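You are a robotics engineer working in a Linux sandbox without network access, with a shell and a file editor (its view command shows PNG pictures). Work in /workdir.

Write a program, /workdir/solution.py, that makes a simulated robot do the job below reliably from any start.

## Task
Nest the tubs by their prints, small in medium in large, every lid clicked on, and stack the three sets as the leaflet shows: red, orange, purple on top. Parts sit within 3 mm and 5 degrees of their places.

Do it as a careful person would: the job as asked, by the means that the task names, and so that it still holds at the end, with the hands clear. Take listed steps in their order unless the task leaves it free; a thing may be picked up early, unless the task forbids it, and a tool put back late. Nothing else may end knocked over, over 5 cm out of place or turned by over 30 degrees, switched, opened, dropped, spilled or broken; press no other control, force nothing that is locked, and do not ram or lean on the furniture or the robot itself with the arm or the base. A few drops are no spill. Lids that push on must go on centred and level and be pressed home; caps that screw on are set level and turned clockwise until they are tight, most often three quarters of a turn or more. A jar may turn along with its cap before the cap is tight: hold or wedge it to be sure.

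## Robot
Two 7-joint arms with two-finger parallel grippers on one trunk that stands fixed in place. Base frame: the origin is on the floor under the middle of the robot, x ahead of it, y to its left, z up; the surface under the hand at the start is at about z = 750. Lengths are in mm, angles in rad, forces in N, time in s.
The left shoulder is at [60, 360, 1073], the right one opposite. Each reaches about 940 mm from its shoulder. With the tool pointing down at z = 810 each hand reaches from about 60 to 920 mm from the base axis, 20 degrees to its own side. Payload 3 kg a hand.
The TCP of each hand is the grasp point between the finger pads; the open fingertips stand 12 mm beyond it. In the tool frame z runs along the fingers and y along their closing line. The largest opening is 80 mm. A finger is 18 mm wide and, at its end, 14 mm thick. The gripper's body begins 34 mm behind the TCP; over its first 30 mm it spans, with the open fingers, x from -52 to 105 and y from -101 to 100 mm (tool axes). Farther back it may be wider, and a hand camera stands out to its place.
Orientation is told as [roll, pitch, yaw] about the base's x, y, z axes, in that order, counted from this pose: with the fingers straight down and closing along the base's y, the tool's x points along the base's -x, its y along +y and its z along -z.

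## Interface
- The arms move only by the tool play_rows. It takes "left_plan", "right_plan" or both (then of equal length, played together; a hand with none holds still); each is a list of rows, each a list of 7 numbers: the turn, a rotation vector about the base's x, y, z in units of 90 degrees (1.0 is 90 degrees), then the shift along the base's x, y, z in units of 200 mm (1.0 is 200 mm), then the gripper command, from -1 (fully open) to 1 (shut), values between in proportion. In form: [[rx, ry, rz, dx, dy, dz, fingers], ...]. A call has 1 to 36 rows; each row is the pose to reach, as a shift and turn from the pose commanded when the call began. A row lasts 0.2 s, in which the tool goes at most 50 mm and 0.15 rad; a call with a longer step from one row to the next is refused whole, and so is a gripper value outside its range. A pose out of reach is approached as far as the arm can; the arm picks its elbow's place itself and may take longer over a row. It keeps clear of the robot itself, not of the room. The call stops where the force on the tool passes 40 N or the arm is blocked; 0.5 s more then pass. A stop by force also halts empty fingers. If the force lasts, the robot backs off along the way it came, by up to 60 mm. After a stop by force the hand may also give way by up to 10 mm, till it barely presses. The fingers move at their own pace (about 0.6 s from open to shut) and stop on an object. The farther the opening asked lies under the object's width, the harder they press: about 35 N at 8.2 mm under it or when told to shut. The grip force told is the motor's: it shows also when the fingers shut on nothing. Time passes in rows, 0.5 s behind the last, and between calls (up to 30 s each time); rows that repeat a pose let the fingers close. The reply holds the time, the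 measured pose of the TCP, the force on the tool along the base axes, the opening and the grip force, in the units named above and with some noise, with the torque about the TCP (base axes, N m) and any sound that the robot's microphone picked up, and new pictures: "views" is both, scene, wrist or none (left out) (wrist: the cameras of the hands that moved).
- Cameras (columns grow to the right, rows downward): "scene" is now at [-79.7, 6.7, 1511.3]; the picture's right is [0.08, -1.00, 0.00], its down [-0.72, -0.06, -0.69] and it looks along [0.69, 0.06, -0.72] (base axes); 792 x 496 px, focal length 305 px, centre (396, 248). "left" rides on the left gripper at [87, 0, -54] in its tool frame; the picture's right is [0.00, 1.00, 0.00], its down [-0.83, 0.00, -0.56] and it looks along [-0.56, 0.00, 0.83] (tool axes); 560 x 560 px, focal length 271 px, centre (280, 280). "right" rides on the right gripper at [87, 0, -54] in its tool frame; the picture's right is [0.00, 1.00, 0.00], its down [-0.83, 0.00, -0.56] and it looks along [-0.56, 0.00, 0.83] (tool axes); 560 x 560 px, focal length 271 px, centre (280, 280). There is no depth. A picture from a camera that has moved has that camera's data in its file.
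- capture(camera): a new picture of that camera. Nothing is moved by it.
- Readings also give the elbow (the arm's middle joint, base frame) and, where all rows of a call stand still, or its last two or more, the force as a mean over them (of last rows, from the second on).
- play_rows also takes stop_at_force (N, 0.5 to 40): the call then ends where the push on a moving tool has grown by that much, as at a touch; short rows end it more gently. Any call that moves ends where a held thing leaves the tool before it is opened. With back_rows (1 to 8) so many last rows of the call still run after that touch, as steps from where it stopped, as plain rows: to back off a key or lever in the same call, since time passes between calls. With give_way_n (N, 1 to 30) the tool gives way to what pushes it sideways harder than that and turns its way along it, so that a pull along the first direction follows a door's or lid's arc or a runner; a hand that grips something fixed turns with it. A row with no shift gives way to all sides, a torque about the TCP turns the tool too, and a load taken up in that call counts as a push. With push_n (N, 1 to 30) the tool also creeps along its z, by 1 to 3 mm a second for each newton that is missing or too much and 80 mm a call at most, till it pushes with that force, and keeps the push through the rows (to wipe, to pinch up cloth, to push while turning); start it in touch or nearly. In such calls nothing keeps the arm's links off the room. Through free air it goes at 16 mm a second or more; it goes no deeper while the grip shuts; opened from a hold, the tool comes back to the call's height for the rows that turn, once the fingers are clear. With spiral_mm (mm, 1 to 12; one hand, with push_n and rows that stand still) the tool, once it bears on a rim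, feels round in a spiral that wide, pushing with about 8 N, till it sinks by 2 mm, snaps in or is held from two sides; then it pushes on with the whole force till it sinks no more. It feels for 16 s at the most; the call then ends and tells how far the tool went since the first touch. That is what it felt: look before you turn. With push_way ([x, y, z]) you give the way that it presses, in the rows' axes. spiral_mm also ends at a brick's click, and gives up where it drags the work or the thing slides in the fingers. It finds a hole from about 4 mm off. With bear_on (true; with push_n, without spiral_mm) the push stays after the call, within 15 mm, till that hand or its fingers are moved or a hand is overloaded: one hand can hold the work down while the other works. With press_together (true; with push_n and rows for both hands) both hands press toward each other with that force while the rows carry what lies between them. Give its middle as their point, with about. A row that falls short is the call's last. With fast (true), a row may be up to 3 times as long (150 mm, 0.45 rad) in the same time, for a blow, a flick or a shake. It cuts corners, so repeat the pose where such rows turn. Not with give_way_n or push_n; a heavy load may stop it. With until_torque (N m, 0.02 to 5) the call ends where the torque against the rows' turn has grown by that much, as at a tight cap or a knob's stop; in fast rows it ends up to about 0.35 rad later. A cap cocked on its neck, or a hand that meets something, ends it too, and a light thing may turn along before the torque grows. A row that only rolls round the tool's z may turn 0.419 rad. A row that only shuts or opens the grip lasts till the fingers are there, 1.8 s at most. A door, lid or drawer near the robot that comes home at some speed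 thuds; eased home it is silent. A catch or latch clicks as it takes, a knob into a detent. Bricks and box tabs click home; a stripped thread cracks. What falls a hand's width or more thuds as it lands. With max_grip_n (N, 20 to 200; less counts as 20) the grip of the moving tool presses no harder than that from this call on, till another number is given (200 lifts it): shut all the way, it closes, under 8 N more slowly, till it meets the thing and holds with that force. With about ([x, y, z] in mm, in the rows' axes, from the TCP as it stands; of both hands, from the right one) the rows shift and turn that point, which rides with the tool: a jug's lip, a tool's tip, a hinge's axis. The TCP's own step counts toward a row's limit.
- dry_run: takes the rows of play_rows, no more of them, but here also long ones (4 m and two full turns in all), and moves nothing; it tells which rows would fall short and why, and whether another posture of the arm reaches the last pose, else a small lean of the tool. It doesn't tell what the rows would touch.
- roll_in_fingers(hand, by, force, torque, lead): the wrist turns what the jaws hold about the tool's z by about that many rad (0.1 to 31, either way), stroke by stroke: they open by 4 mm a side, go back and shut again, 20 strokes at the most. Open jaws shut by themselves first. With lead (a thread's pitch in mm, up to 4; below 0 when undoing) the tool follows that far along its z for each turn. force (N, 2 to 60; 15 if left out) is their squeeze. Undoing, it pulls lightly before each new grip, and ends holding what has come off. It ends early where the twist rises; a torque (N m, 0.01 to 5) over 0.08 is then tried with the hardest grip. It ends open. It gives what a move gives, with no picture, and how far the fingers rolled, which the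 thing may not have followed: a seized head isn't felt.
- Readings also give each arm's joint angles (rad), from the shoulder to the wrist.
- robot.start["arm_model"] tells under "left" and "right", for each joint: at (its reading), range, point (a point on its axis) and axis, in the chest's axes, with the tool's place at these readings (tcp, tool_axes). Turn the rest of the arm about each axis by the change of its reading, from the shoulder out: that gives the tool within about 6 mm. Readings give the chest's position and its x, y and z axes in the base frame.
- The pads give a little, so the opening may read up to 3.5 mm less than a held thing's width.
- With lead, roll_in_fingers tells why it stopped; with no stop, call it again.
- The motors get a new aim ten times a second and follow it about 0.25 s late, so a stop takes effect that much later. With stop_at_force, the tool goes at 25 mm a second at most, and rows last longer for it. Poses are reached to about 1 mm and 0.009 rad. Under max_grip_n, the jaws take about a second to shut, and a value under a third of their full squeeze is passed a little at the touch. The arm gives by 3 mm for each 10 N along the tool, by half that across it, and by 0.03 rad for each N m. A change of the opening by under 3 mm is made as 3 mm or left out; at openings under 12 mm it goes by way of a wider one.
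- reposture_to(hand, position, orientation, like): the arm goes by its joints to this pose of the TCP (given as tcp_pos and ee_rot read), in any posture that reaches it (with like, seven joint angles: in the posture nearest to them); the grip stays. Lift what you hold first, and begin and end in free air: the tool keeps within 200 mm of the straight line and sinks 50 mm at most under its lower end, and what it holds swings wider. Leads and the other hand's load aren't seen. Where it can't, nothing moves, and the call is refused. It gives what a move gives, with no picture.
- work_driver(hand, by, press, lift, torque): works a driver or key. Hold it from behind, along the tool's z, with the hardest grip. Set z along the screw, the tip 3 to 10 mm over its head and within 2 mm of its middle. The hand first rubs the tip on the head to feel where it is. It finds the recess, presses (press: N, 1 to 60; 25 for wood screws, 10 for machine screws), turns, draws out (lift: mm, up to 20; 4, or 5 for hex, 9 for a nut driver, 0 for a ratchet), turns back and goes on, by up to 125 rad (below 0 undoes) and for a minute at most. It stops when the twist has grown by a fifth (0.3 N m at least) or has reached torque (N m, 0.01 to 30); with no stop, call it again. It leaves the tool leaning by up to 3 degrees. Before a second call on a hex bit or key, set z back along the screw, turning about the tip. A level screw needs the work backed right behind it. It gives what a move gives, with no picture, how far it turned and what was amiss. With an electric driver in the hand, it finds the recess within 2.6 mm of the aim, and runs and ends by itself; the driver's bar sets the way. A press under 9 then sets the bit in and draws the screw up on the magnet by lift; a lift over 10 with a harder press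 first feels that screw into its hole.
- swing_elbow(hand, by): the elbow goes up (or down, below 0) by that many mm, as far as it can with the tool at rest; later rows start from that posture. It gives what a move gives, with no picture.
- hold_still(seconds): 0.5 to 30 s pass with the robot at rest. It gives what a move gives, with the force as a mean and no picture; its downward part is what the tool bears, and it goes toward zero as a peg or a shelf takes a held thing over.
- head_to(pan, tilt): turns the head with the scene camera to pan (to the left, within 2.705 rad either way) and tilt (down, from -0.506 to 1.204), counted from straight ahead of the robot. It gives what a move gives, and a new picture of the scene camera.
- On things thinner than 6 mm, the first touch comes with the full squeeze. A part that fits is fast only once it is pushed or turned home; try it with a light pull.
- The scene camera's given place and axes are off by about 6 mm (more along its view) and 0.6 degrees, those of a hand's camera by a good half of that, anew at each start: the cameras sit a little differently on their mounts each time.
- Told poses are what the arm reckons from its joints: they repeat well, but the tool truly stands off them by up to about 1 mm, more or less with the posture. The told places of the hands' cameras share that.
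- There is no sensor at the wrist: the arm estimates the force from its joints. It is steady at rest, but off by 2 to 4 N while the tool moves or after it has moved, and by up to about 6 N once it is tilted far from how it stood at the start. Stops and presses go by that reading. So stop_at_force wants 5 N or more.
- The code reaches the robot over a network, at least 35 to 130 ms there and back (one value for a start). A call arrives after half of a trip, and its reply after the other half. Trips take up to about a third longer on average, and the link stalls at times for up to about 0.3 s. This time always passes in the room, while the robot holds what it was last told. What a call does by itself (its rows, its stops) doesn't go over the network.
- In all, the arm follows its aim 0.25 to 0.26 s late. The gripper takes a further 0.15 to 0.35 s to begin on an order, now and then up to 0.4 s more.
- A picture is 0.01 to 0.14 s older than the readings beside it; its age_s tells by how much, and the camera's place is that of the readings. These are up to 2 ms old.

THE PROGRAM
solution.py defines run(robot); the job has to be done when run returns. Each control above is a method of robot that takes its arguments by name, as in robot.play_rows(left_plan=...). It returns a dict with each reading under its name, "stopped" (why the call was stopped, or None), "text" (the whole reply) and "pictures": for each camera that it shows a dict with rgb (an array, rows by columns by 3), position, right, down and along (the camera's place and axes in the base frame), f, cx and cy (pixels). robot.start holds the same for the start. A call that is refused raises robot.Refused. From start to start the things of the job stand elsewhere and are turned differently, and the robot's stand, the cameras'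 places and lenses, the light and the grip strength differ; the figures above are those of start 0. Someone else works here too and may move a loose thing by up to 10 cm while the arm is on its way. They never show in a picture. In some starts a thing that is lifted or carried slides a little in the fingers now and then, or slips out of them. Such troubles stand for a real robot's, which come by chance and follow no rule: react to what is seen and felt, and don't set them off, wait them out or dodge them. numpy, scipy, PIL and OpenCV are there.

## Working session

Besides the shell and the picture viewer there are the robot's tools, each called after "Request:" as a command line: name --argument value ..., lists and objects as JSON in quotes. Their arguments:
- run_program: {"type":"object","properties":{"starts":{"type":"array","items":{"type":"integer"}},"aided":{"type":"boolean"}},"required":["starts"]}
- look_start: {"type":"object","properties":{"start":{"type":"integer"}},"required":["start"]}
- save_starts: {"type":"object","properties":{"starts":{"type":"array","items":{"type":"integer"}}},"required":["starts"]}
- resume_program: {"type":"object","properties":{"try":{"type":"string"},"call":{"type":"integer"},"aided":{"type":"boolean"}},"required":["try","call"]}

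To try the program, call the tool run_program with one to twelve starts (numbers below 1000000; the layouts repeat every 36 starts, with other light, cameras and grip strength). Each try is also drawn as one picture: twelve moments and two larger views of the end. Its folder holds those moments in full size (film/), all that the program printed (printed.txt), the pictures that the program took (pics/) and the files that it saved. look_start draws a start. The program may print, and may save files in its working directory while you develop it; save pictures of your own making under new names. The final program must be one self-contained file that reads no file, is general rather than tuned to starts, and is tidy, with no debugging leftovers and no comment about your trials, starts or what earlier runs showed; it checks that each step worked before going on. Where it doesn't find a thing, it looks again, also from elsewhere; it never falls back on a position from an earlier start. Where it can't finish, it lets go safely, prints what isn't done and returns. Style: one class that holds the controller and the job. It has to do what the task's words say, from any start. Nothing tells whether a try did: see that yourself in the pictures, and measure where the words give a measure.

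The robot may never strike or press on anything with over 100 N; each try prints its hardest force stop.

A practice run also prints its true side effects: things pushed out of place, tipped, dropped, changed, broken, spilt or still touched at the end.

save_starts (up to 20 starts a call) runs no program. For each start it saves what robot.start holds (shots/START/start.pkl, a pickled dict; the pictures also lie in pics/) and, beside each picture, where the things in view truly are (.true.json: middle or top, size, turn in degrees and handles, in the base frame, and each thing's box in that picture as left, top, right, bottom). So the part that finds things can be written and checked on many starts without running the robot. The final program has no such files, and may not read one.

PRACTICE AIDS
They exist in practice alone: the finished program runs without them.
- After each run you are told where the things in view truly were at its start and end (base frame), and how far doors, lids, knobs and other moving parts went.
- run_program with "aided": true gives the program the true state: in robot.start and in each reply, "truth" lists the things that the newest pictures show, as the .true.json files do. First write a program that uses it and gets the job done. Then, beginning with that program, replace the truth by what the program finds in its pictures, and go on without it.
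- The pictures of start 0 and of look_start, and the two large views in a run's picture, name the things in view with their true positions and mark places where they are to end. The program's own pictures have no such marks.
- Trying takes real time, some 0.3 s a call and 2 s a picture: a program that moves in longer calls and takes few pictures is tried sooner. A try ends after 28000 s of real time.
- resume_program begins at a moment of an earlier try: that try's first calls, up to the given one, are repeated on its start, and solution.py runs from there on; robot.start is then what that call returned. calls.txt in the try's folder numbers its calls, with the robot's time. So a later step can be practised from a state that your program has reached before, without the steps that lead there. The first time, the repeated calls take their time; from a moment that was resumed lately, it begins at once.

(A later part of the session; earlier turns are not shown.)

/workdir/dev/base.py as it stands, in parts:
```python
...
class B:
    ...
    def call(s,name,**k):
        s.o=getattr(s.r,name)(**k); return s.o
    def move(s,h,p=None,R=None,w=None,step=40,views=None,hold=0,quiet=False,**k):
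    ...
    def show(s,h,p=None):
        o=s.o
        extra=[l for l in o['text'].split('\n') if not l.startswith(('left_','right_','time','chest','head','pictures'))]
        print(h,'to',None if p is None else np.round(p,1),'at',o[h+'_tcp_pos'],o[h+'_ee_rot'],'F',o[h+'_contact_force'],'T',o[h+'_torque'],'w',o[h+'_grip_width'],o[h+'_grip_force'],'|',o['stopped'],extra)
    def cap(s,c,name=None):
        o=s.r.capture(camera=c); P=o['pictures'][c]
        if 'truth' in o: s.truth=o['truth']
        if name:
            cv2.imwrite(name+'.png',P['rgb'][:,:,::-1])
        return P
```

Request:
run_program --starts '[0]' --aided true

```text
start 0: the program ran to its end; ended at 29 s after 27 calls; force stops 0; side effects: none; picture: runs/004_start0/film.png
truly, at the start (base frame, mm): large printed tub middle [855.0, -15.0, 784.0], turned 15.0 degrees; medium printed tub middle [696.0, 132.0, 778.0], turned -94.0 degrees; small printed tub middle [556.0, 219.0, 772.0], turned -23.0 degrees; large orange print tub middle [716.0, 561.0, 789.0], turned -90.0 degrees; medium orange print tub middle [631.0, 419.0, 783.0], turned -90.0 degrees; small orange print tub middle [485.0, 579.0, 777.0], turned -90.0 degrees; large grape print tub middle [677.0, -354.0, 789.0], turned -89.0 degrees; medium grape print tub middle [589.0, -214.0, 783.0], turned -89.0 degrees; small grape print tub middle [447.0, -377.0, 777.0], turned -89.0 degrees; large lid middle [694.0, 266.0, 755.0], turned -94.0 degrees; medium lid middle [617.0, -66.0, 755.0], turned -94.0 degrees; small lid middle [581.0, 47.0, 755.0], turned -91.0 degrees; large orange lid middle [506.0, 433.0, 760.0], turned -90.0 degrees; medium orange lid middle [592.0, 569.0, 760.0], turned -90.0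 degrees; small orange lid middle [734.0, 417.0, 760.0], turned -90.0 degrees; large purple lid middle [465.0, -231.0, 760.0], turned -89.0 degrees
truly, at the end (base frame, mm): large printed tub middle [855.0, -15.0, 784.0], turned 15.0 degrees; medium printed tub middle [696.0, 132.0, 778.0], turned -94.0 degrees; small printed tub middle [556.0, 219.0, 772.0], turned -23.0 degrees; large orange print tub middle [716.0, 561.0, 789.0], turned -90.0 degrees; medium orange print tub middle [631.0, 419.0, 783.0], turned -90.0 degrees; small orange print tub middle [485.0, 579.0, 777.0], turned -90.0 degrees; large grape print tub middle [677.0, -354.0, 789.0], turned -89.0 degrees; medium grape print tub middle [589.0, -214.0, 783.0], turned -89.0 degrees; small grape print tub middle [447.0, -377.0, 777.0], turned -89.0 degrees; large lid middle [694.0, 266.0, 755.0], turned -94.0 degrees; medium lid middle [617.0, -66.0, 755.0], turned -94.0 degrees; small lid middle [581.0, 47.0, 755.0], turned -91.0 degrees; large orange lid middle [506.0, 433.0, 760.0], turned -90.0 degrees; medium orange lid middle [592.0, 569.0, 760.0], turned -90.0 degrees; small orange lid middle [734.0, 417.0, 760.0], turned -90.0 degrees; large purple lid middle [465.0, -231.0, 760.0], turned -89.0 degrees
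830.] at [539.8, 433.0, 829.4] [-0.004, 0.0, 0.002] F [0.1, 0.7, 1.2] T [-0.27, -0.13, 0.11] w 80.0 0.0 | None ["left joints allow a turn about the tool's z of: [4.189, -2.967]"]
left to [500. 433. 790.] at [500.0, 433.3, 789.8] [-0.002, -0.004, 0.0] F [0.7, -1.5, 0.6] T [0.06, 0.18, 0.12] w 80.0 0.0 | None ["left joints allow a turn about the tool's z of: [4.363, -2.967]"]
left to [500. 433. 900.] at [499.8, 433.5, 899.4] [-0.002, -0.002, 0.002] F [2.5, 0.6, -1.3] T [-0.15, 0.39, 0.18] w 80.0 0.0 | None ["left joints allow a turn about the tool's z of: [3.316, -2.094]"]
left to [570. 219. 900.] at [570.4, 219.3, 900.0] [0.0, 0.0, 0.002] F [0.4, -0.6, -0.7] T [-0.05, 0.02, -0.12] w 80.0 0.1 | None ["left joints allow a turn about the tool's z of: [4.014, -1.92]"]
left to [570. 219. 830.] at [570.0, 218.9, 829.7] [-0.002, 0.0, 0.002] F [-0.2, 0.9, 0.9] T [-0.3, 0.01, 0.05] w 80.0 0.0 | None ["left joints allow a turn about the tool's z of: [4.538, -2.443]"]
left to [520.  47. 830.] at [519.7, 46.5, 830.0] [0.0, -0.002, 0.002] F [1.6, 1.3, 1.0] T [-0.05, 0.17, -0.08] w 80.0 0.0 | None ["left joints allow a turn about the tool's z of: [4.887, -2.094]"]
left to [560.  47. 780.] at [560.2, 47.7, 779.6] [-0.002, 0.0, 0.002] F [-0.3, 0.0, -0.6] T [-0.18, 0.03, 0.02] w 80.0 0.1 | None ["left joints allow a turn about the tool's z of: [4.887, -2.094]"]
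left to [560.  47. 830.] at [560.4, 47.9, 830.4] [-0.009, -0.522, 0.009] F [1.3, 0.9, 0.0] T [0.11, 0.12, -0.11] w 80.0 0.0 | None ["left joints allow a turn about the tool's z of: [5.411, -2.269]"]
left to [ 500.  400. 1000.] at [499.7, 399.9, 1000.5] [-0.004, -0.003, 0.0] F [1.4, -0.8, -0.9] T [0.05, 0.39, 0.09] w 80.0 0.1 | None ["left joints allow a turn about the tool's z of: [4.363, -2.094]"]
time: 29.2
left_tcp_pos: [499.9, 400.0, 1000.4]
left_ee_rot: [0.0, -0.004, 0.002]
left_contact_force: [0.9, -0.4, -1.0]
left_torque: [-0.03, 0.22, -0.01]
left_grip_width: 80.0
left_grip_force: 0.1
left_joint angles: [0.471, -0.262, -0.56, 2.513, -0.183, 0.855, 0.051]
left_elbow: [67.1, 404.9, 1396.1]
right_tcp_pos: [449.7, -299.8, 1050.2]
right_ee_rot: [0.0, 0.0, -0.002]
right_contact_force: [-3.0, -0.6, -0.6]
right_torque: [0.04, -0.34, -0.02]
right_grip_width: 80.0
right_grip_force: 0.1
right_joint angles: [0.218, -0.447, -0.061, 2.583, -0.031, 1.005, 0.18]
right_elbow: [-0.1, -378.0, 1394.0]
chest position: [0.1, 0.1, 1072.9]
chest axes: [[1.0, 0.0, 0.0], [0.0, 1.0, 0.0], [0.0, 0.0, 1.0]]
head pan, tilt: [0.298, 0.599]
```

```bash
cd /workdir; ls runs/004_start0 runs/004_start0/*/; head -c 2500 runs/004_start0/printed.txt; cat runs/004_start0/calls.txt | head
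```

```text
runs/004_start0:
calls.txt
film
film.png
leaf0.png
leaf1.png
leaf2.png
leaf3.png
leaf4.png
lidL.png
lidL2.png
lidS.png
lidS2.png
pics
printed.txt
solution.py
tubS.png

runs/004_start0/film/:
00_0s.png
01_5s.png
02_5s.png
03_10s.png
04_16s.png
05_16s.png
06_22s.png
07_22s.png
08_28s.png
09_29s.png
10_29s.png
11_29s.png

runs/004_start0/pics/:
000_left.json
000_left.png
000_right.json
000_right.png
000_scene.json
000_scene.png
003_left.json
003_left.png
006_left.json
006_left.png
008_left.json
008_left.png
010_left.json
010_left.png
013_left.json
013_left.png
016_left.json
016_left.png
019_left.json
019_left.png
023_left.json
023_left.png
027_left.json
027_left.png
029_left.json
029_left.png
032_scene.json
032_scene.png
dict_keys(['stopped', 'text', 'time', 'left_tcp_pos', 'left_ee_rot', 'left_contact_force', 'left_torque', 'left_grip_width', 'left_grip_force', 'left_joint angles', 'left_elbow', 'right_tcp_pos', 'right_ee_rot', 'right_contact_force', 'right_torque', 'right_grip_width', 'right_grip_force', 'right_joint angles', 'right_elbow', 'chest position', 'chest axes', 'head pan, tilt', 'truth', 'pictures', 'arm_model'])
[{'name': 'large printed tub', 'centre': [855.0, -15.0, 784.0], 'size': [115.0, 115.0, 68.0], 'yaw': 15.0, 'tilt': 0, 'foot_top_z': [750.0, 818.0]}, {'name': 'medium printed tub', 'centre': [696.0, 132.0, 778.0], 'size': [96.0, 96.0, 56.0], 'yaw': -94.0, 'tilt': 0, 'foot_top_z': [750.0, 806.0]}, {'name': 'small printed tub', 'centre': [556.0, 219.0, 772.0], 'size': [73.0, 73.0, 44.0], 'yaw': -23.0, 'tilt': 0, 'foot_top_z': [750.0, 794.0]}, {'name': 'large orange print tub', 'centre': [716.0, 561.0, 789.0], 'size': [115.0, 115.0, 68.0], 'yaw': -90.0, 'tilt': 0, 'foot_top_z': [755.0, 823.0]}, {'name': 'medium orange print tub', 'centre': [631.0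, 419.0, 783.0], 'size': [96.0, 96.0, 56.0], 'yaw': -90.0, 'tilt': 0, 'foot_top_z': [755.0, 811.0]}, {'name': 'small orange print tub', 'centre': [485.0, 579.0, 777.0], 'size': [73.0, 73.0, 44.0], 'yaw': -90.0, 'tilt': 0, 'foot_top_z': [755.0, 799.0]}, {'name': 'large grape print tub', 'centre': [677.0, -354.0, 789.0], 'size': [115.0, 115.0, 68.0], 'yaw': -89.0, 'tilt': 0, 'foot_top_z': [755.0, 823.0]}, {'name': 'medium grape print tub', 'centre': [589.0, -214.0, 783.0], 'size': [96.0, 96.0, 56.0], 'yaw': -89.0, 'tilt': 0, 'foot_top_z': [755.0, 811.0]}, {'name': 'small grape print tub', 'centre': [447.0, -377.0, 777.0], 'size': [73.0, 73.0, 44.0], 'yaw': -89.0, 'tilt': 0, 'foot_top_z': [755.0, 799.0]}, {'name': 'large lid', 'centre': [694.0, 266.0, 755.0], 'size': [121.0, 121.0, 10.0], 'yaw': -94.0, 'tilt': 0, 'foot_top_z': [750.0, 759.0]}, {'name': 'medium lid', 'centre': [617.0, -66.0, 755.0], 'size': [102.0, 102.0, 10.0], 'yaw': -94.0, 'tilt': 0, 'foot_top_z': [750.0, 759.0]}, {'name': 'small lid', 'centre': [581.0, 47.0, 755.0], 'size': [79.0, 79.0, 10.0], 'yaw': -91.0, 'tilt': 0, 'foot_top_z': [750.0, 759.0]}, {'name': 'large orange lid', 'centre': [506.0, 433.0, 760.0], 'size': [121.0, 121.0, 10.0], 'yaw': -90.0, 'tilt': 0, 'foot_top_z': [755.0, 764.0]}, {'name': 'medium orange lid', 'centre': [592.0, 569.0, 760.0], 'size': [102.0, 102.0, 10.0], 'yaw': -90.0, 'tilt': 0, 'foot_top_z': [755.0, 764.0]}, {'name'1 1.6 s play_rows
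2 3.7 s play_rows
3 3.8 s capture
4 5.0 s play_rows
5 5.1 s capture
6 6.5 s play_rows
7 6.6 s capture
8 8.2 s play_rows
9 8.3 s capture
10 10.5 s play_rows
```

```bash
cd /workdir; python3 -c "
import cv2,numpy as np
d='runs/004_start0/'
ims=[cv2.resize(cv2.imread(d+f'leaf{i}.png')[::-1,::-1],None,fx=1.6,fy=1.6,interpolation=cv2.INTER_CUBIC) for i in range(1,5)]
cv2.imwrite('pics/a.png',np.vstack([np.hstack(ims[:2]),np.hstack(ims[2:])]))
ims=[cv2.resize(cv2.imread(d+f'{i}.png')[::-1,::-1],None,fx=1.6,fy=1.6,interpolation=cv2.INTER_CUBIC) for i in ('lidL','lidL2','tubS','lidS')]
cv2.imwrite('pics/b.png',np.vstack([np.hstack(ims[:2]),np.hstack(ims[2:])]))
"
```

```text
(no output)
```

View /workdir/pics/a.png

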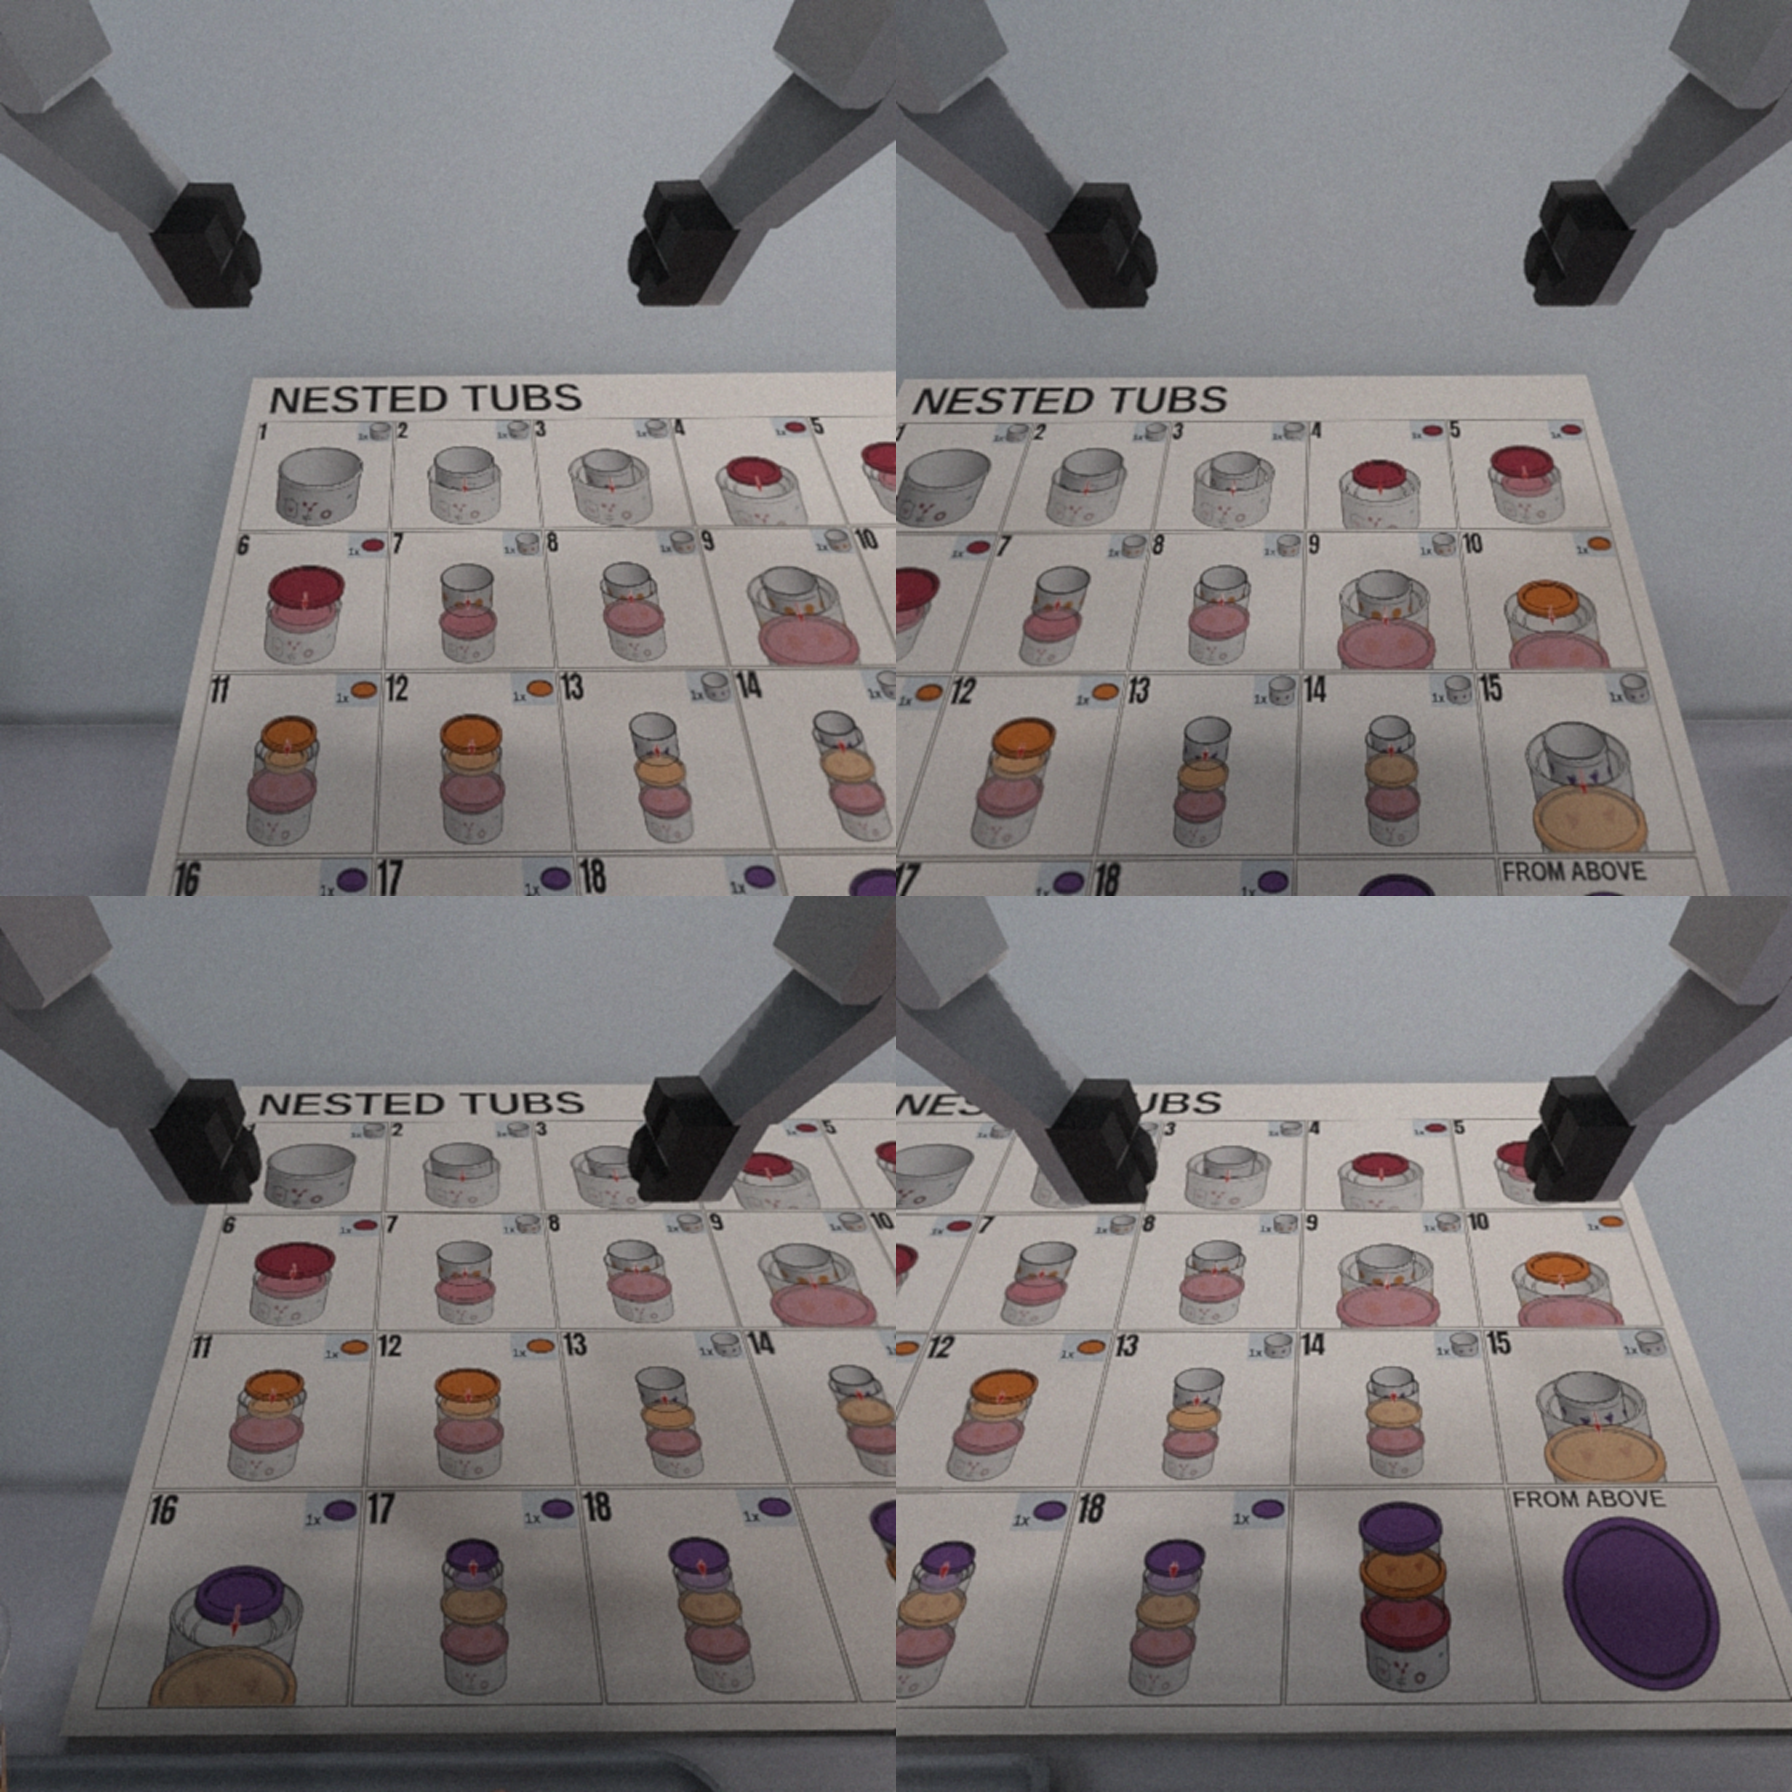

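View /workdir/pics/b.png

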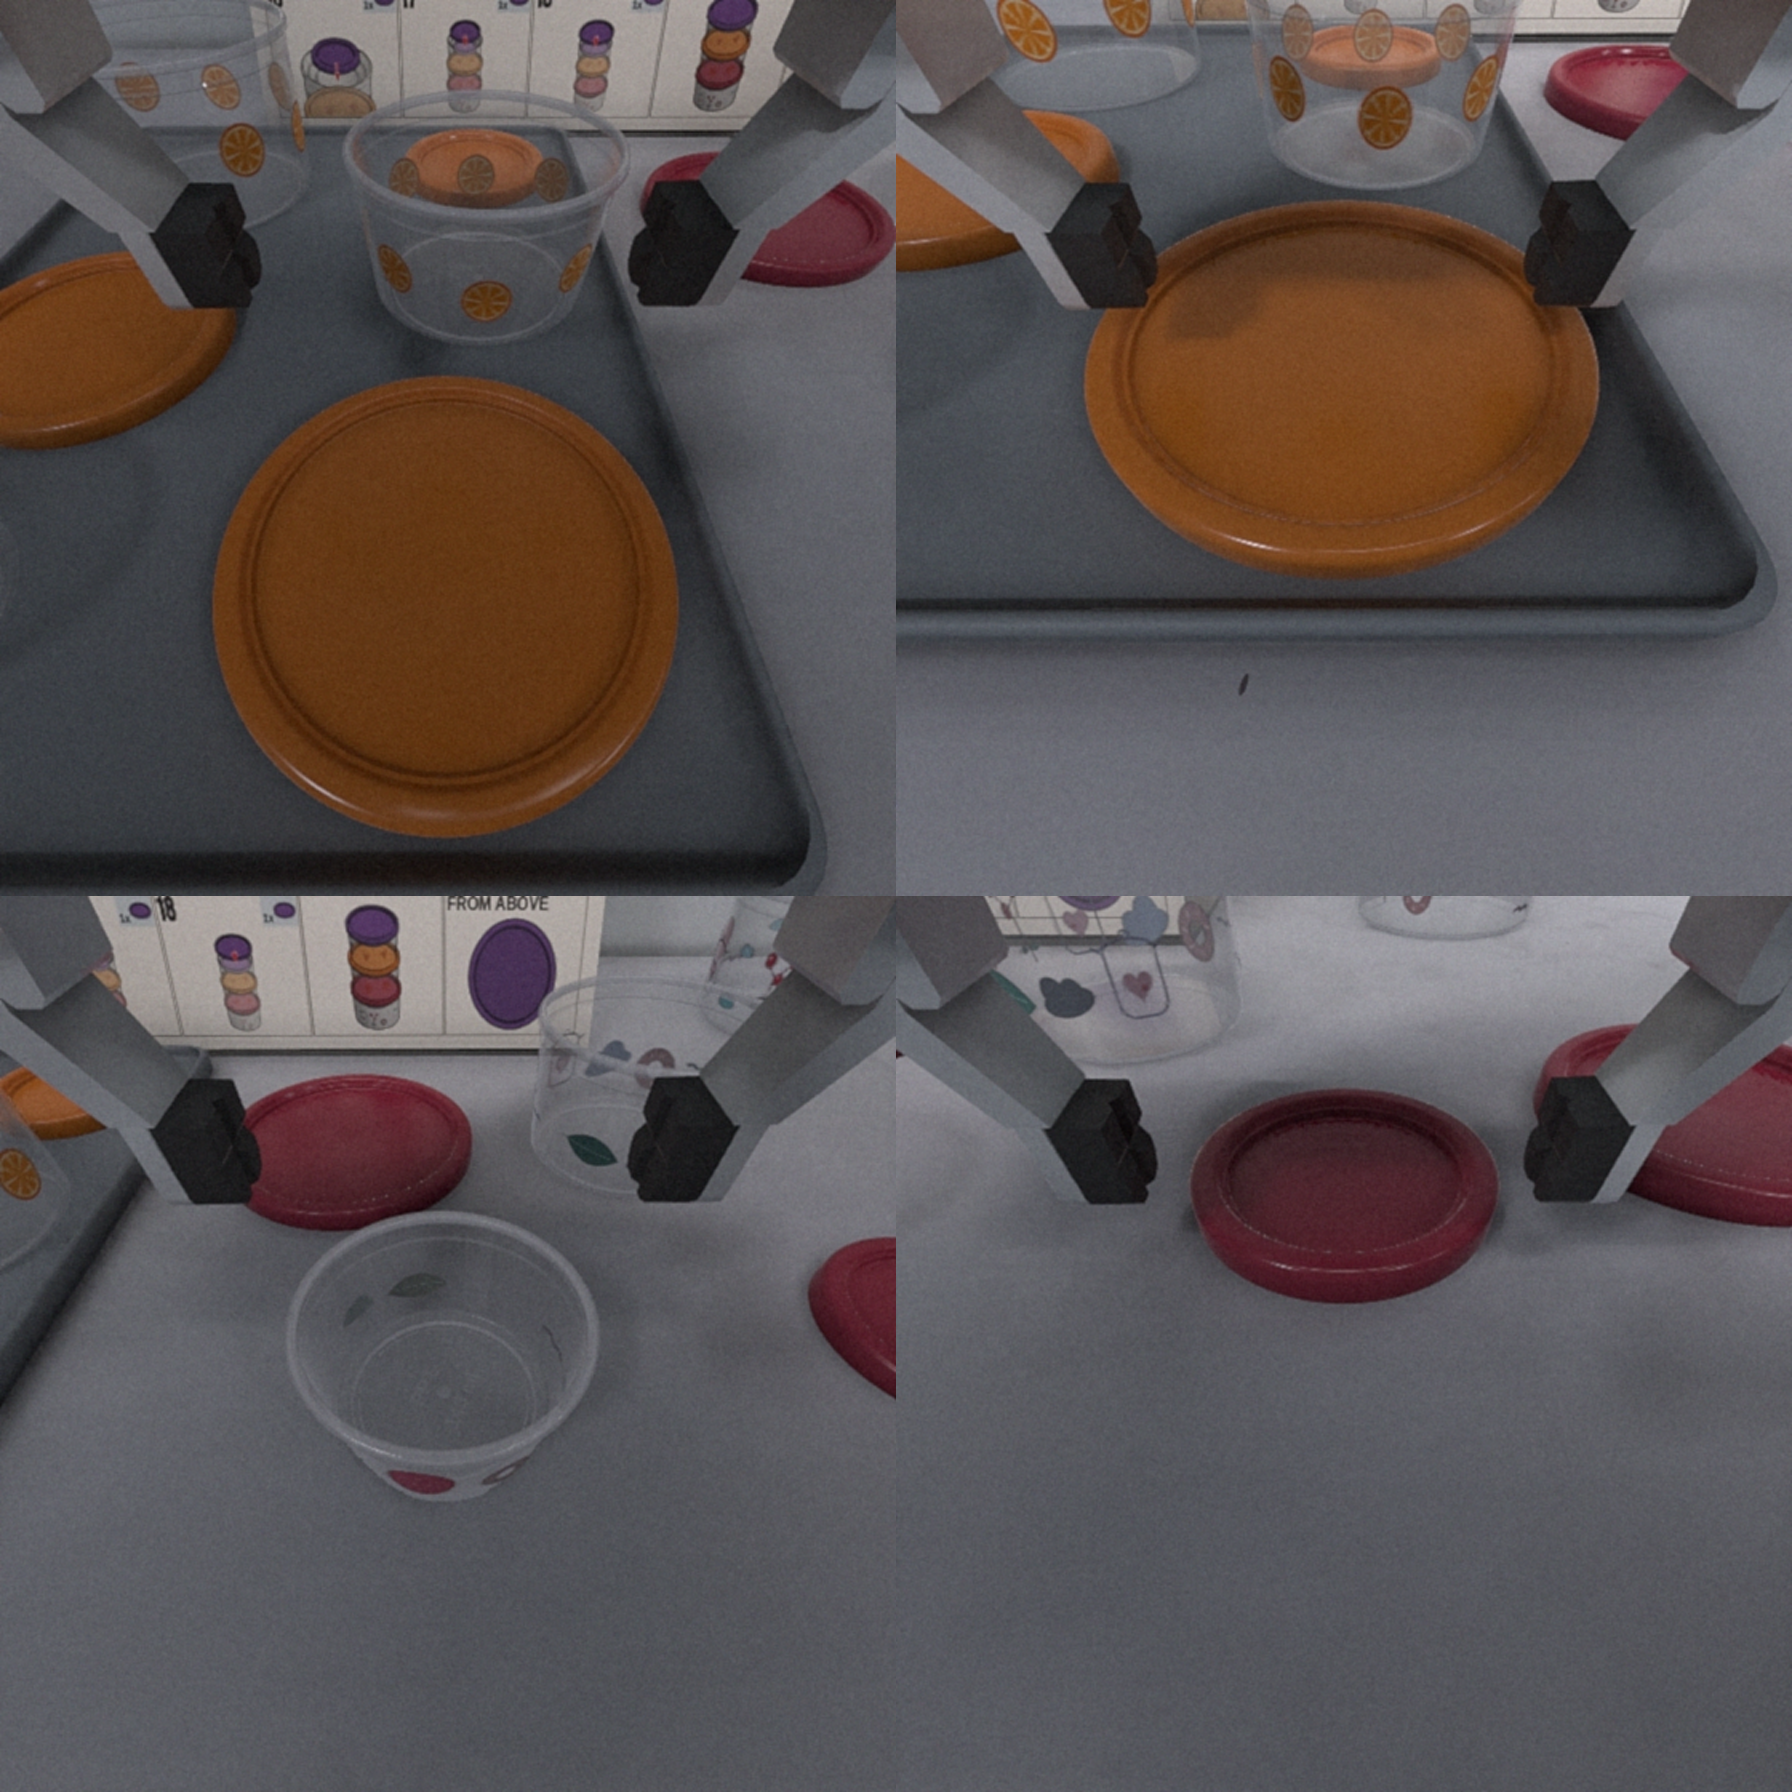

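```bash
cd /workdir; cat >> dev/base.py <<'E'
    def tr(s,name,c='left'):
        for t in s.truth:
            if t['name']==name: print('   TRUE',name,t['centre'],t['yaw'],t['tilt'],t['foot_top_z']); return t
        print('   TRUE',name,'not seen')
    def probe(s,h,x,y,z0,z1,f=6):
        s.move(h,[x,y,z0],quiet=True)
        o=s.move(h,[x,y,z1],step=1.5,stop_at_force=f)
        o=s.call('hold_still',seconds=0.5); s.show(h)
        s.move(h,[x,y,z0],quiet=True)
E
sed -i "s/'chest','head','pictures'))\]/'chest','head','pictures','left joints','right joints'))]/" dev/base.py
cat dev/base.py > solution.py; cat >> solution.py <<'E'
def run(robot):
    b=B(robot); h='left'
    b.move('right',[450,-300,1050])
    b.move(h,[400,300,850],w=0)
    print('table'); b.probe(h,400,300,770,755)
    b.move(h,[506,433,850])
    print('centre'); b.probe(h,506,433,782,755)
    print('r30'); b.probe(h,506,433+30,782,755)
    print('rim'); b.probe(h,506,433+57,784,755)
    b.move(h,[506,433,850]); b.cap(h,'a'); b.tr('large orange lid')
    b.move(h,[506,433,785],w=60)
    b.move(h,[506,433,760],step=1.5,stop_at_force=6); b.cap(h,'b')
    b.move(h,w=80,hold=6); b.cap(h,'c'); b.tr('large orange lid')
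    p=b.cmd[h][0]
    b.move(h,p+[0,0,30],step=5); b.cap(h,'d'); b.tr('large orange lid')
    b.move(h,p+[0,0,1],step=5); b.move(h,w=60,hold=3)
    b.move(h,[506,433,880]); 
    b.move(h,[581,47,880],w=20)
    b.move(h,[581,47,780]); 
    b.move(h,[581,47,755],step=1.5,stop_at_force=6); b.cap(h,'e')
    b.move(h,w=50,hold=6); b.cap(h,'f'); b.tr('small lid')
    p=b.cmd[h][0]
    b.move(h,p+[0,0,30],step=5); b.cap(h,'g'); b.tr('small lid')
    b.move(h,p+[0,0,1],step=5); b.move(h,w=20,hold=3)
    b.move(h,[581,47,880]); 
    b.move(h,[556,219,880],w=10)
    b.move(h,[556,219,795]); b.cap(h,'h')
    b.move(h,w=50,hold=6); b.cap(h,'i'); b.tr('small printed tub')
    b.move(h,[556,219,830],step=5); b.cap(h,'j');b.tr('small printed tub')
    b.move(h,[556,219,796],step=5); b.move(h,w=10,hold=3)
    b.move(h,[556,219,880])
E
cat > mont.py <<'E'
import cv2,numpy as np,sys,glob
d=sorted(glob.glob('runs/*'))[-1] if sys.argv[1]=='last' else sys.argv[1]
cols=int(sys.argv[2]); sc=float(sys.argv[3])
ims=[]
for n in sys.argv[4:]:
    im=cv2.imread(f'{d}/{n}.png')
    if im.shape[0]==560 and im.shape[1]==560: im=im[::-1,::-1]
    im=cv2.resize(im,(int(560*sc),int(560*sc)),interpolation=cv2.INTER_CUBIC if sc>1 else cv2.INTER_AREA)
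    cv2.putText(im,n,(5,20),0,0.7,(0,255,255),2); ims.append(im)
while len(ims)%cols: ims.append(ims[0]*0)
cv2.imwrite('pics/a.png',np.vstack([np.hstack(ims[i:i+cols]) for i in range(0,len(ims),cols)]))
E
```

```text
(no output)
```

Request:
run_program --starts '[0]' --aided true

```text
start 0: the program ran to its end; ended at 67 s after 52 calls; force stops 1, the hardest at 92 N; side effects: none; picture: runs/005_start0/film.png
truly, at the start (base frame, mm): large printed tub middle [855.0, -15.0, 784.0], turned 15.0 degrees; medium printed tub middle [696.0, 132.0, 778.0], turned -94.0 degrees; small printed tub middle [556.0, 219.0, 772.0], turned -23.0 degrees; large orange print tub middle [716.0, 561.0, 789.0], turned -90.0 degrees; medium orange print tub middle [631.0, 419.0, 783.0], turned -90.0 degrees; small orange print tub middle [485.0, 579.0, 777.0], turned -90.0 degrees; large grape print tub middle [677.0, -354.0, 789.0], turned -89.0 degrees; medium grape print tub middle [589.0, -214.0, 783.0], turned -89.0 degrees; small grape print tub middle [447.0, -377.0, 777.0], turned -89.0 degrees; large lid middle [694.0, 266.0, 755.0], turned -94.0 degrees; medium lid middle [617.0, -66.0, 755.0], turned -94.0 degrees; small lid middle [581.0, 47.0, 755.0], turned -91.0 degrees; large orange lid middle [506.0, 433.0, 760.0], turned -90.0 degrees; medium orange lid middle [592.0, 569.0, 760.0], turned -90.0 degrees; small orange lid middle [734.0, 417.0, 760.0], turned -90.0 degrees; large purple lid middle [465.0, -231.0, 760.0], turned -89.0 degrees
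truly, at the end (base frame, mm): large printed tub middle [855.0, -15.0, 784.0], turned 15.0 degrees; medium printed tub middle [696.0, 132.0, 778.0], turned -94.0 degrees; large orange print tub middle [716.0, 561.0, 789.0], turned -90.0 degrees; medium orange print tub middle [631.0, 419.0, 783.0], turned -90.0 degrees; small orange print tub middle [485.0, 579.0, 777.0], turned -90.0 degrees; large grape print tub middle [677.0, -354.0, 789.0], turned -89.0 degrees; medium grape print tub middle [589.0, -214.0, 783.0], turned -89.0 degrees; small grape print tub middle [447.0, -377.0, 777.0], turned -89.0 degrees; large lid middle [694.0, 266.0, 755.0], turned -94.0 degrees; medium lid middle [618.0, -52.0, 755.0], turned -94.0 degrees; small lid middle [582.0, 46.0, 755.0], turned -91.0 degrees; large orange lid middle [559.0, 201.0, 796.0], turned -90.0 degrees; medium orange lid middle [592.0, 569.0, 760.0], turned -90.0 degrees; small orange lid middle [734.0, 417.0, 760.0], turned -90.0 degrees; large purple lid middle [465.0, -231.0, 760.0], turned -89.0 degrees; medium purple lid middle [554.0, -365.0, 760.0], turned -89.0 degrees
uch as was asked; the commanded pose now lies on the row's line, as far along as the tool got"]
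left to [580.7  47.  776.6] at [580.7, 47.0, 776.6] [0.0, 0.0, 0.0] F [0.8, 0.2, 0.3] T [0.09, 0.06, -0.05] w 49.5 0.0 | None []
   TRUE small lid [582.0, 46.0, 755.0] -91.0 0 [750.0, 759.0]
left to [580.7  47.  806.6] at [580.9, 47.9, 806.7] [0.0, 0.0, 0.002] F [1.1, -0.4, -1.3] T [-0.06, 0.24, -0.1] w 49.5 0.1 | None []
   TRUE small lid [582.0, 46.0, 755.0] -91.0 0 [750.0, 759.0]
left to [580.7  47.  777.6] at [581.4, 47.2, 777.2] [0.0, 0.001, 0.0] F [1.2, 0.2, 0.2] T [-0.01, 0.11, -0.09] w 49.5 0.0 | None []
left to [580.7  47.  777.6] at [581.3, 47.2, 777.1] [0.0, 0.001, 0.0] F [1.3, 0.1, 0.1] T [0.01, 0.12, -0.08] w 19.5 0.1 | None []
left to [581.  47. 880.] at [580.7, 47.4, 879.7] [0.0, 0.0, 0.002] F [1.1, -3.0, -0.4] T [0.3, 0.14, -0.14] w 19.5 0.1 | None []
left to [556. 219. 880.] at [555.4, 219.8, 880.1] [-0.002, -0.002, 0.0] F [1.1, -0.8, -1.1] T [0.09, 0.29, -0.03] w 9.2 0.0 | None []
left to [556. 219. 795.] at [557.4, 219.9, 811.0] [0.001, 0.0, 0.002] F [1.7, 1.9, 1.2] T [0.0, 0.29, 0.13] w 9.2 0.5 | stopped in row 3 (left hand): the force on the tool passed its limit at 92 N (the readings are from after the stop); the commanded pose is now the measured one ['stops so far: 1, the hardest at 92 N', 'stopped in row 3 (left hand): the force on the tool passed its limit at 92 N (the readings are from after the stop); the commanded pose is now the measured one']
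left to [557.4 219.9 811. ] at [557.3, 219.7, 810.8] [0.001, -0.002, 0.0] F [0.8, 0.8, -0.4] T [-0.2, 0.31, 0.04] w 50.4 0.2 | None ['stops so far: 1, the hardest at 92 N']
   TRUE small printed tub [557.0, 226.0, 772.0] -23.0 0 [750.0, 794.0]
left to [556. 219. 830.] at [555.1, 219.0, 829.7] [0.001, -0.002, 0.002] F [2.5, -1.0, -1.0] T [0.1, 0.25, 0.0] w 50.4 0.0 | None ['stops so far: 1, the hardest at 92 N']
   TRUE small printed tub [557.0, 226.0, 772.0] -23.0 0 [750.0, 794.0]
left to [556. 219. 796.] at [557.4, 218.4, 807.8] [0.0, -0.007, 0.002] F [-6.1, 4.9, 26.2] T [-0.16, 0.48, -0.04] w 50.4 0.1 | None ['stops so far: 1, the hardest at 92 N']
left to [557.4 218.4 807.8] at [558.8, 218.9, 807.8] [-0.002, -0.009, 0.002] F [-1.7, 4.3, 24.9] T [-0.34, 0.17, -0.1] w 12.0 5.3 | None ['stops so far: 1, the hardest at 92 N']
left to [556. 219. 880.] at [553.5, 219.3, 867.5] [0.0, 0.002, 0.002] F [1.0, 1.7, -0.6] T [-0.19, 0.15, -0.04] w 10.3 0.0 | None ['stops so far: 1, the hardest at 92 N']
```

```bash
cd /workdir; cat $(ls -d runs/* | tail -1)/printed.txt; python3 mont.py last 3 0.9 b c d e f g h i j
```

```text
right to [ 450. -300. 1050.] at [449.5, -299.7, 1050.1] [0.003, -0.002, 0.0] F [0.0, 0.2, 0.7] T [0.06, -0.03, -0.11] w 80.0 0.1 | None []
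left to [400. 300. 850.] at [399.0, 299.9, 849.5] [-0.002, -0.004, 0.002] F [2.6, 0.3, 0.1] T [0.02, 0.33, -0.15] w 0.0 26.9 | None []
table
left to [400. 300. 755.] at [399.8, 300.3, 762.2] [0.0, -0.002, 0.0] F [1.5, -0.3, -0.1] T [0.0, 0.35, 0.0] w 0.0 26.9 | stopped in row 8 (left hand): the force on the tool changed by as much as was asked; the commanded pose now lies on the row's line, as far along as the tool got ["stopped in row 8 (left hand): the force on the tool changed by as much as was asked; the commanded pose now lies on the row's line, as far along as the tool got"]
left to None at [399.8, 300.3, 762.2] [0.0, -0.002, 0.0] F [1.4, -0.4, -0.3] T [0.01, 0.33, -0.01] w 0.0 26.7 | None []
left to [506. 433. 850.] at [506.1, 432.7, 849.9] [-0.002, 0.0, 0.0] F [0.7, 1.8, -1.0] T [-0.24, 0.0, 0.0] w 0.0 27.0 | None []
centre
left to [506. 433. 755.] at [506.6, 433.2, 772.3] [0.0, -0.002, 0.0] F [0.8, -0.4, 1.6] T [-0.06, 0.09, 0.08] w 0.0 27.5 | stopped in row 8 (left hand): the force on the tool changed by as much as was asked; the commanded pose now lies on the row's line, as far along as the tool got ["stopped in row 8 (left hand): the force on the tool changed by as much as was asked; the commanded pose now lies on the row's line, as far along as the tool got"]
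left to None at [506.6, 433.2, 772.3] [0.0, -0.002, 0.0] F [0.7, -0.4, 1.4] T [-0.06, 0.1, 0.08] w 0.0 26.7 | None []
r30
left to [506. 463. 755.] at [505.1, 462.9, 772.4] [0.0, -0.002, 0.0] F [1.2, -1.0, 2.1] T [0.1, 0.25, 0.16] w 0.0 27.5 | stopped in row 9 (left hand): the force on the tool changed by as much as was asked; the commanded pose now lies on the row's line, as far along as the tool got ["stopped in row 9 (left hand): the force on the tool changed by as much as was asked; the commanded pose now lies on the row's line, as far along as the tool got"]
left to None at [505.1, 462.9, 772.4] [0.0, -0.002, 0.0] F [1.4, -1.0, 1.3] T [0.12, 0.22, 0.16] w 0.0 26.9 | None []
rim
left to [506. 490. 755.] at [506.4, 490.1, 776.8] [0.0, -0.002, 0.0] F [0.6, -1.0, -0.1] T [-0.13, 0.21, -0.17] w 0.0 27.6 | stopped in row 8 (left hand): the force on the tool changed by as much as was asked; the commanded pose now lies on the row's line, as far along as the tool got ["stopped in row 8 (left hand): the force on the tool changed by as much as was asked; the commanded pose now lies on the row's line, as far along as the tool got"]
left to None at [506.4, 490.1, 776.8] [0.0, -0.002, 0.0] F [1.0, -1.0, 0.0] T [-0.13, 0.24, -0.19] w 0.0 26.7 | None []
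left to [506. 433. 850.] at [505.2, 431.9, 850.2] [0.0, -0.002, 0.002] F [0.4, -1.0, -1.0] T [0.15, 0.28, -0.16] w 0.0 27.4 | None []
   TRUE large orange lid [506.0, 433.0, 760.0] -90.0 0 [755.0, 764.0]
left to [506. 433. 785.] at [505.8, 432.0, 784.6] [-0.002, 0.004, 0.0] F [3.4, -0.9, 0.4] T [-0.06, 0.53, 0.19] w 59.5 0.0 | None []
left to [506. 433. 760.] at [506.2, 432.1, 772.2] [0.0, 0.002, 0.0] F [1.8, 0.5, -0.4] T [-0.03, 0.21, 0.13] w 59.5 0.0 | stopped in row 12 (left hand): the force on the tool changed by as much as was asked; the commanded pose now lies on the row's line, as far along as the tool got ["stopped in row 12 (left hand): the force on the tool changed by as much as was asked; the commanded pose now lies on the row's line, as far along as the tool got"]
left to [506.2 432.1 772.2] at [506.3, 432.1, 772.2] [0.0, 0.002, 0.0] F [2.2, 0.3, -0.6] T [-0.04, 0.21, 0.13] w 76.3 0.1 | None []
   TRUE large orange lid [506.0, 432.0, 760.0] -90.0 0 [755.0, 764.0]
left to [506.2 432.1 802.2] at [505.6, 432.5, 801.9] [0.0, 0.002, 0.002] F [2.2, -0.5, -1.3] T [-0.05, 0.32, -0.05] w 76.3 0.1 | None []
   TRUE large orange lid [505.0, 432.0, 789.0] -90.0 0 [785.0, 794.0]
left to [506.2 432.1 773.2] at [506.4, 432.8, 773.1] [0.0, 0.002, 0.0] F [1.8, 1.1, 1.7] T [-0.21, 0.35, -0.24] w 76.5 0.1 | None []
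left to [506.2 432.1 773.2] at [506.4, 432.8, 773.0] [0.0, 0.002, 0.0] F [1.7, 0.9, 1.4] T [-0.19, 0.35, -0.23] w 60.4 0.0 | None []
left to [506. 433. 880.] at [505.0, 433.5, 880.0] [0.0, 0.002, 0.002] F [-0.2, -1.3, -0.1] T [0.05, 0.16, -0.09] w 60.4 0.1 | None []
left to [581.  47. 880.] at [581.5, 47.1, 879.4] [0.003, 0.004, 0.002] F [1.5, 0.6, -0.5] T [-0.29, 0.31, 0.02] w 20.6 0.1 | None []
left to [581.  47. 780.] at [580.6, 46.9, 781.0] [0.0, 0.001, 0.0] F [1.0, -0.3, 0.2] T [0.11, 0.21, -0.18] w 20.6 0.1 | None []
left to [581.  47. 755.] at [580.7, 47.0, 776.6] [0.0, 0.001, 0.002] F [0.7, 0.1, 0.3] T [0.16, 0.09, -0.05] w 20.6 0.8 | stopped in row 5 (left hand): the force on the tool changed by as much as was asked; the commanded pose now lies on the row's line, as far along as the tool got ["stopped in row 5 (left hand): the force on the tool changed by as much as was asked; the commanded pose now lies on the row's line, as far along as the tool got"]
left to [580.7  47.  776.6] at [580.7, 47.0, 776.6] [0.0, 0.0, 0.0] F [0.8, 0.2, 0.3] T [0.09, 0.06, -0.05] w 49.5 0.0 | None []
   TRUE small lid [582.0, 46.0, 755.0] -91.0 0 [750.0, 759.0]
left to [580.7  47.  806.6] at [580.9, 47.9, 806.7] [0.0, 0.0, 0.002] F [1.1, -0.4, -1.3] T [-0.06, 0.24, -0.1] w 49.5 0.1 | None []
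   TRUE small lid [582.0, 46.0, 755.0] -91.0 0 [750.0, 759.0]
left to [580.7  47.  777.6] at [581.4, 47.2, 777.2] [0.0, 0.001, 0.0] F [1.2, 0.2, 0.2] T [-0.01, 0.11, -0.09] w 49.5 0.0 | None []
left to [580.7  47.  777.6] at [581.3, 47.2, 777.1] [0.0, 0.001, 0.0] F [1.3, 0.1, 0.1] T [0.01, 0.12, -0.08] w 19.5 0.1 | None []
left to [581.  47. 880.] at [580.7, 47.4, 879.7] [0.0, 0.0, 0.002] F [1.1, -3.0, -0.4] T [0.3, 0.14, -0.14] w 19.5 0.1 | None []
left to [556. 219. 880.] at [555.4, 219.8, 880.1] [-0.002, -0.002, 0.0] F [1.1, -0.8, -1.1] T [0.09, 0.29, -0.03] w 9.2 0.0 | None []
left to [556. 219. 795.] at [557.4, 219.9, 811.0] [0.001, 0.0, 0.002] F [1.7, 1.9, 1.2] T [0.0, 0.29, 0.13] w 9.2 0.5 | stopped in row 3 (left hand): the force on the tool passed its limit at 92 N (the readings are from after the stop); the commanded pose is now the measured one ['stops so far: 1, the hardest at 92 N', 'stopped in row 3 (left hand): the force on the tool passed its limit at 92 N (the readings are from after the stop); the commanded pose is now the measured one']
left to [557.4 219.9 811. ] at [557.3, 219.7, 810.8] [0.001, -0.002, 0.0] F [0.8, 0.8, -0.4] T [-0.2, 0.31, 0.04] w 50.4 0.2 | None ['stops so far: 1, the hardest at 92 N']
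   TRUE small printed tub [557.0, 226.0, 772.0] -23.0 0 [750.0, 794.0]
left to [556. 219. 830.] at [555.1, 219.0, 829.7] [0.001, -0.002, 0.002] F [2.5, -1.0, -1.0] T [0.1, 0.25, 0.0] w 50.4 0.0 | None ['stops so far: 1, the hardest at 92 N']
   TRUE small printed tub [557.0, 226.0, 772.0] -23.0 0 [750.0, 794.0]
left to [556. 219. 796.] at [557.4, 218.4, 807.8] [0.0, -0.007, 0.002] F [-6.1, 4.9, 26.2] T [-0.16, 0.48, -0.04] w 50.4 0.1 | None ['stops so far: 1, the hardest at 92 N']
left to [557.4 218.4 807.8] at [558.8, 218.9, 807.8] [-0.002, -0.009, 0.002] F [-1.7, 4.3, 24.9] T [-0.34, 0.17, -0.1] w 12.0 5.3 | None ['stops so far: 1, the hardest at 92 N']
left to [556. 219. 880.] at [553.5, 219.3, 867.5] [0.0, 0.002, 0.002] F [1.0, 1.7, -0.6] T [-0.19, 0.15, -0.04] w 10.3 0.0 | None ['stops so far: 1, the hardest at 92 N']
```

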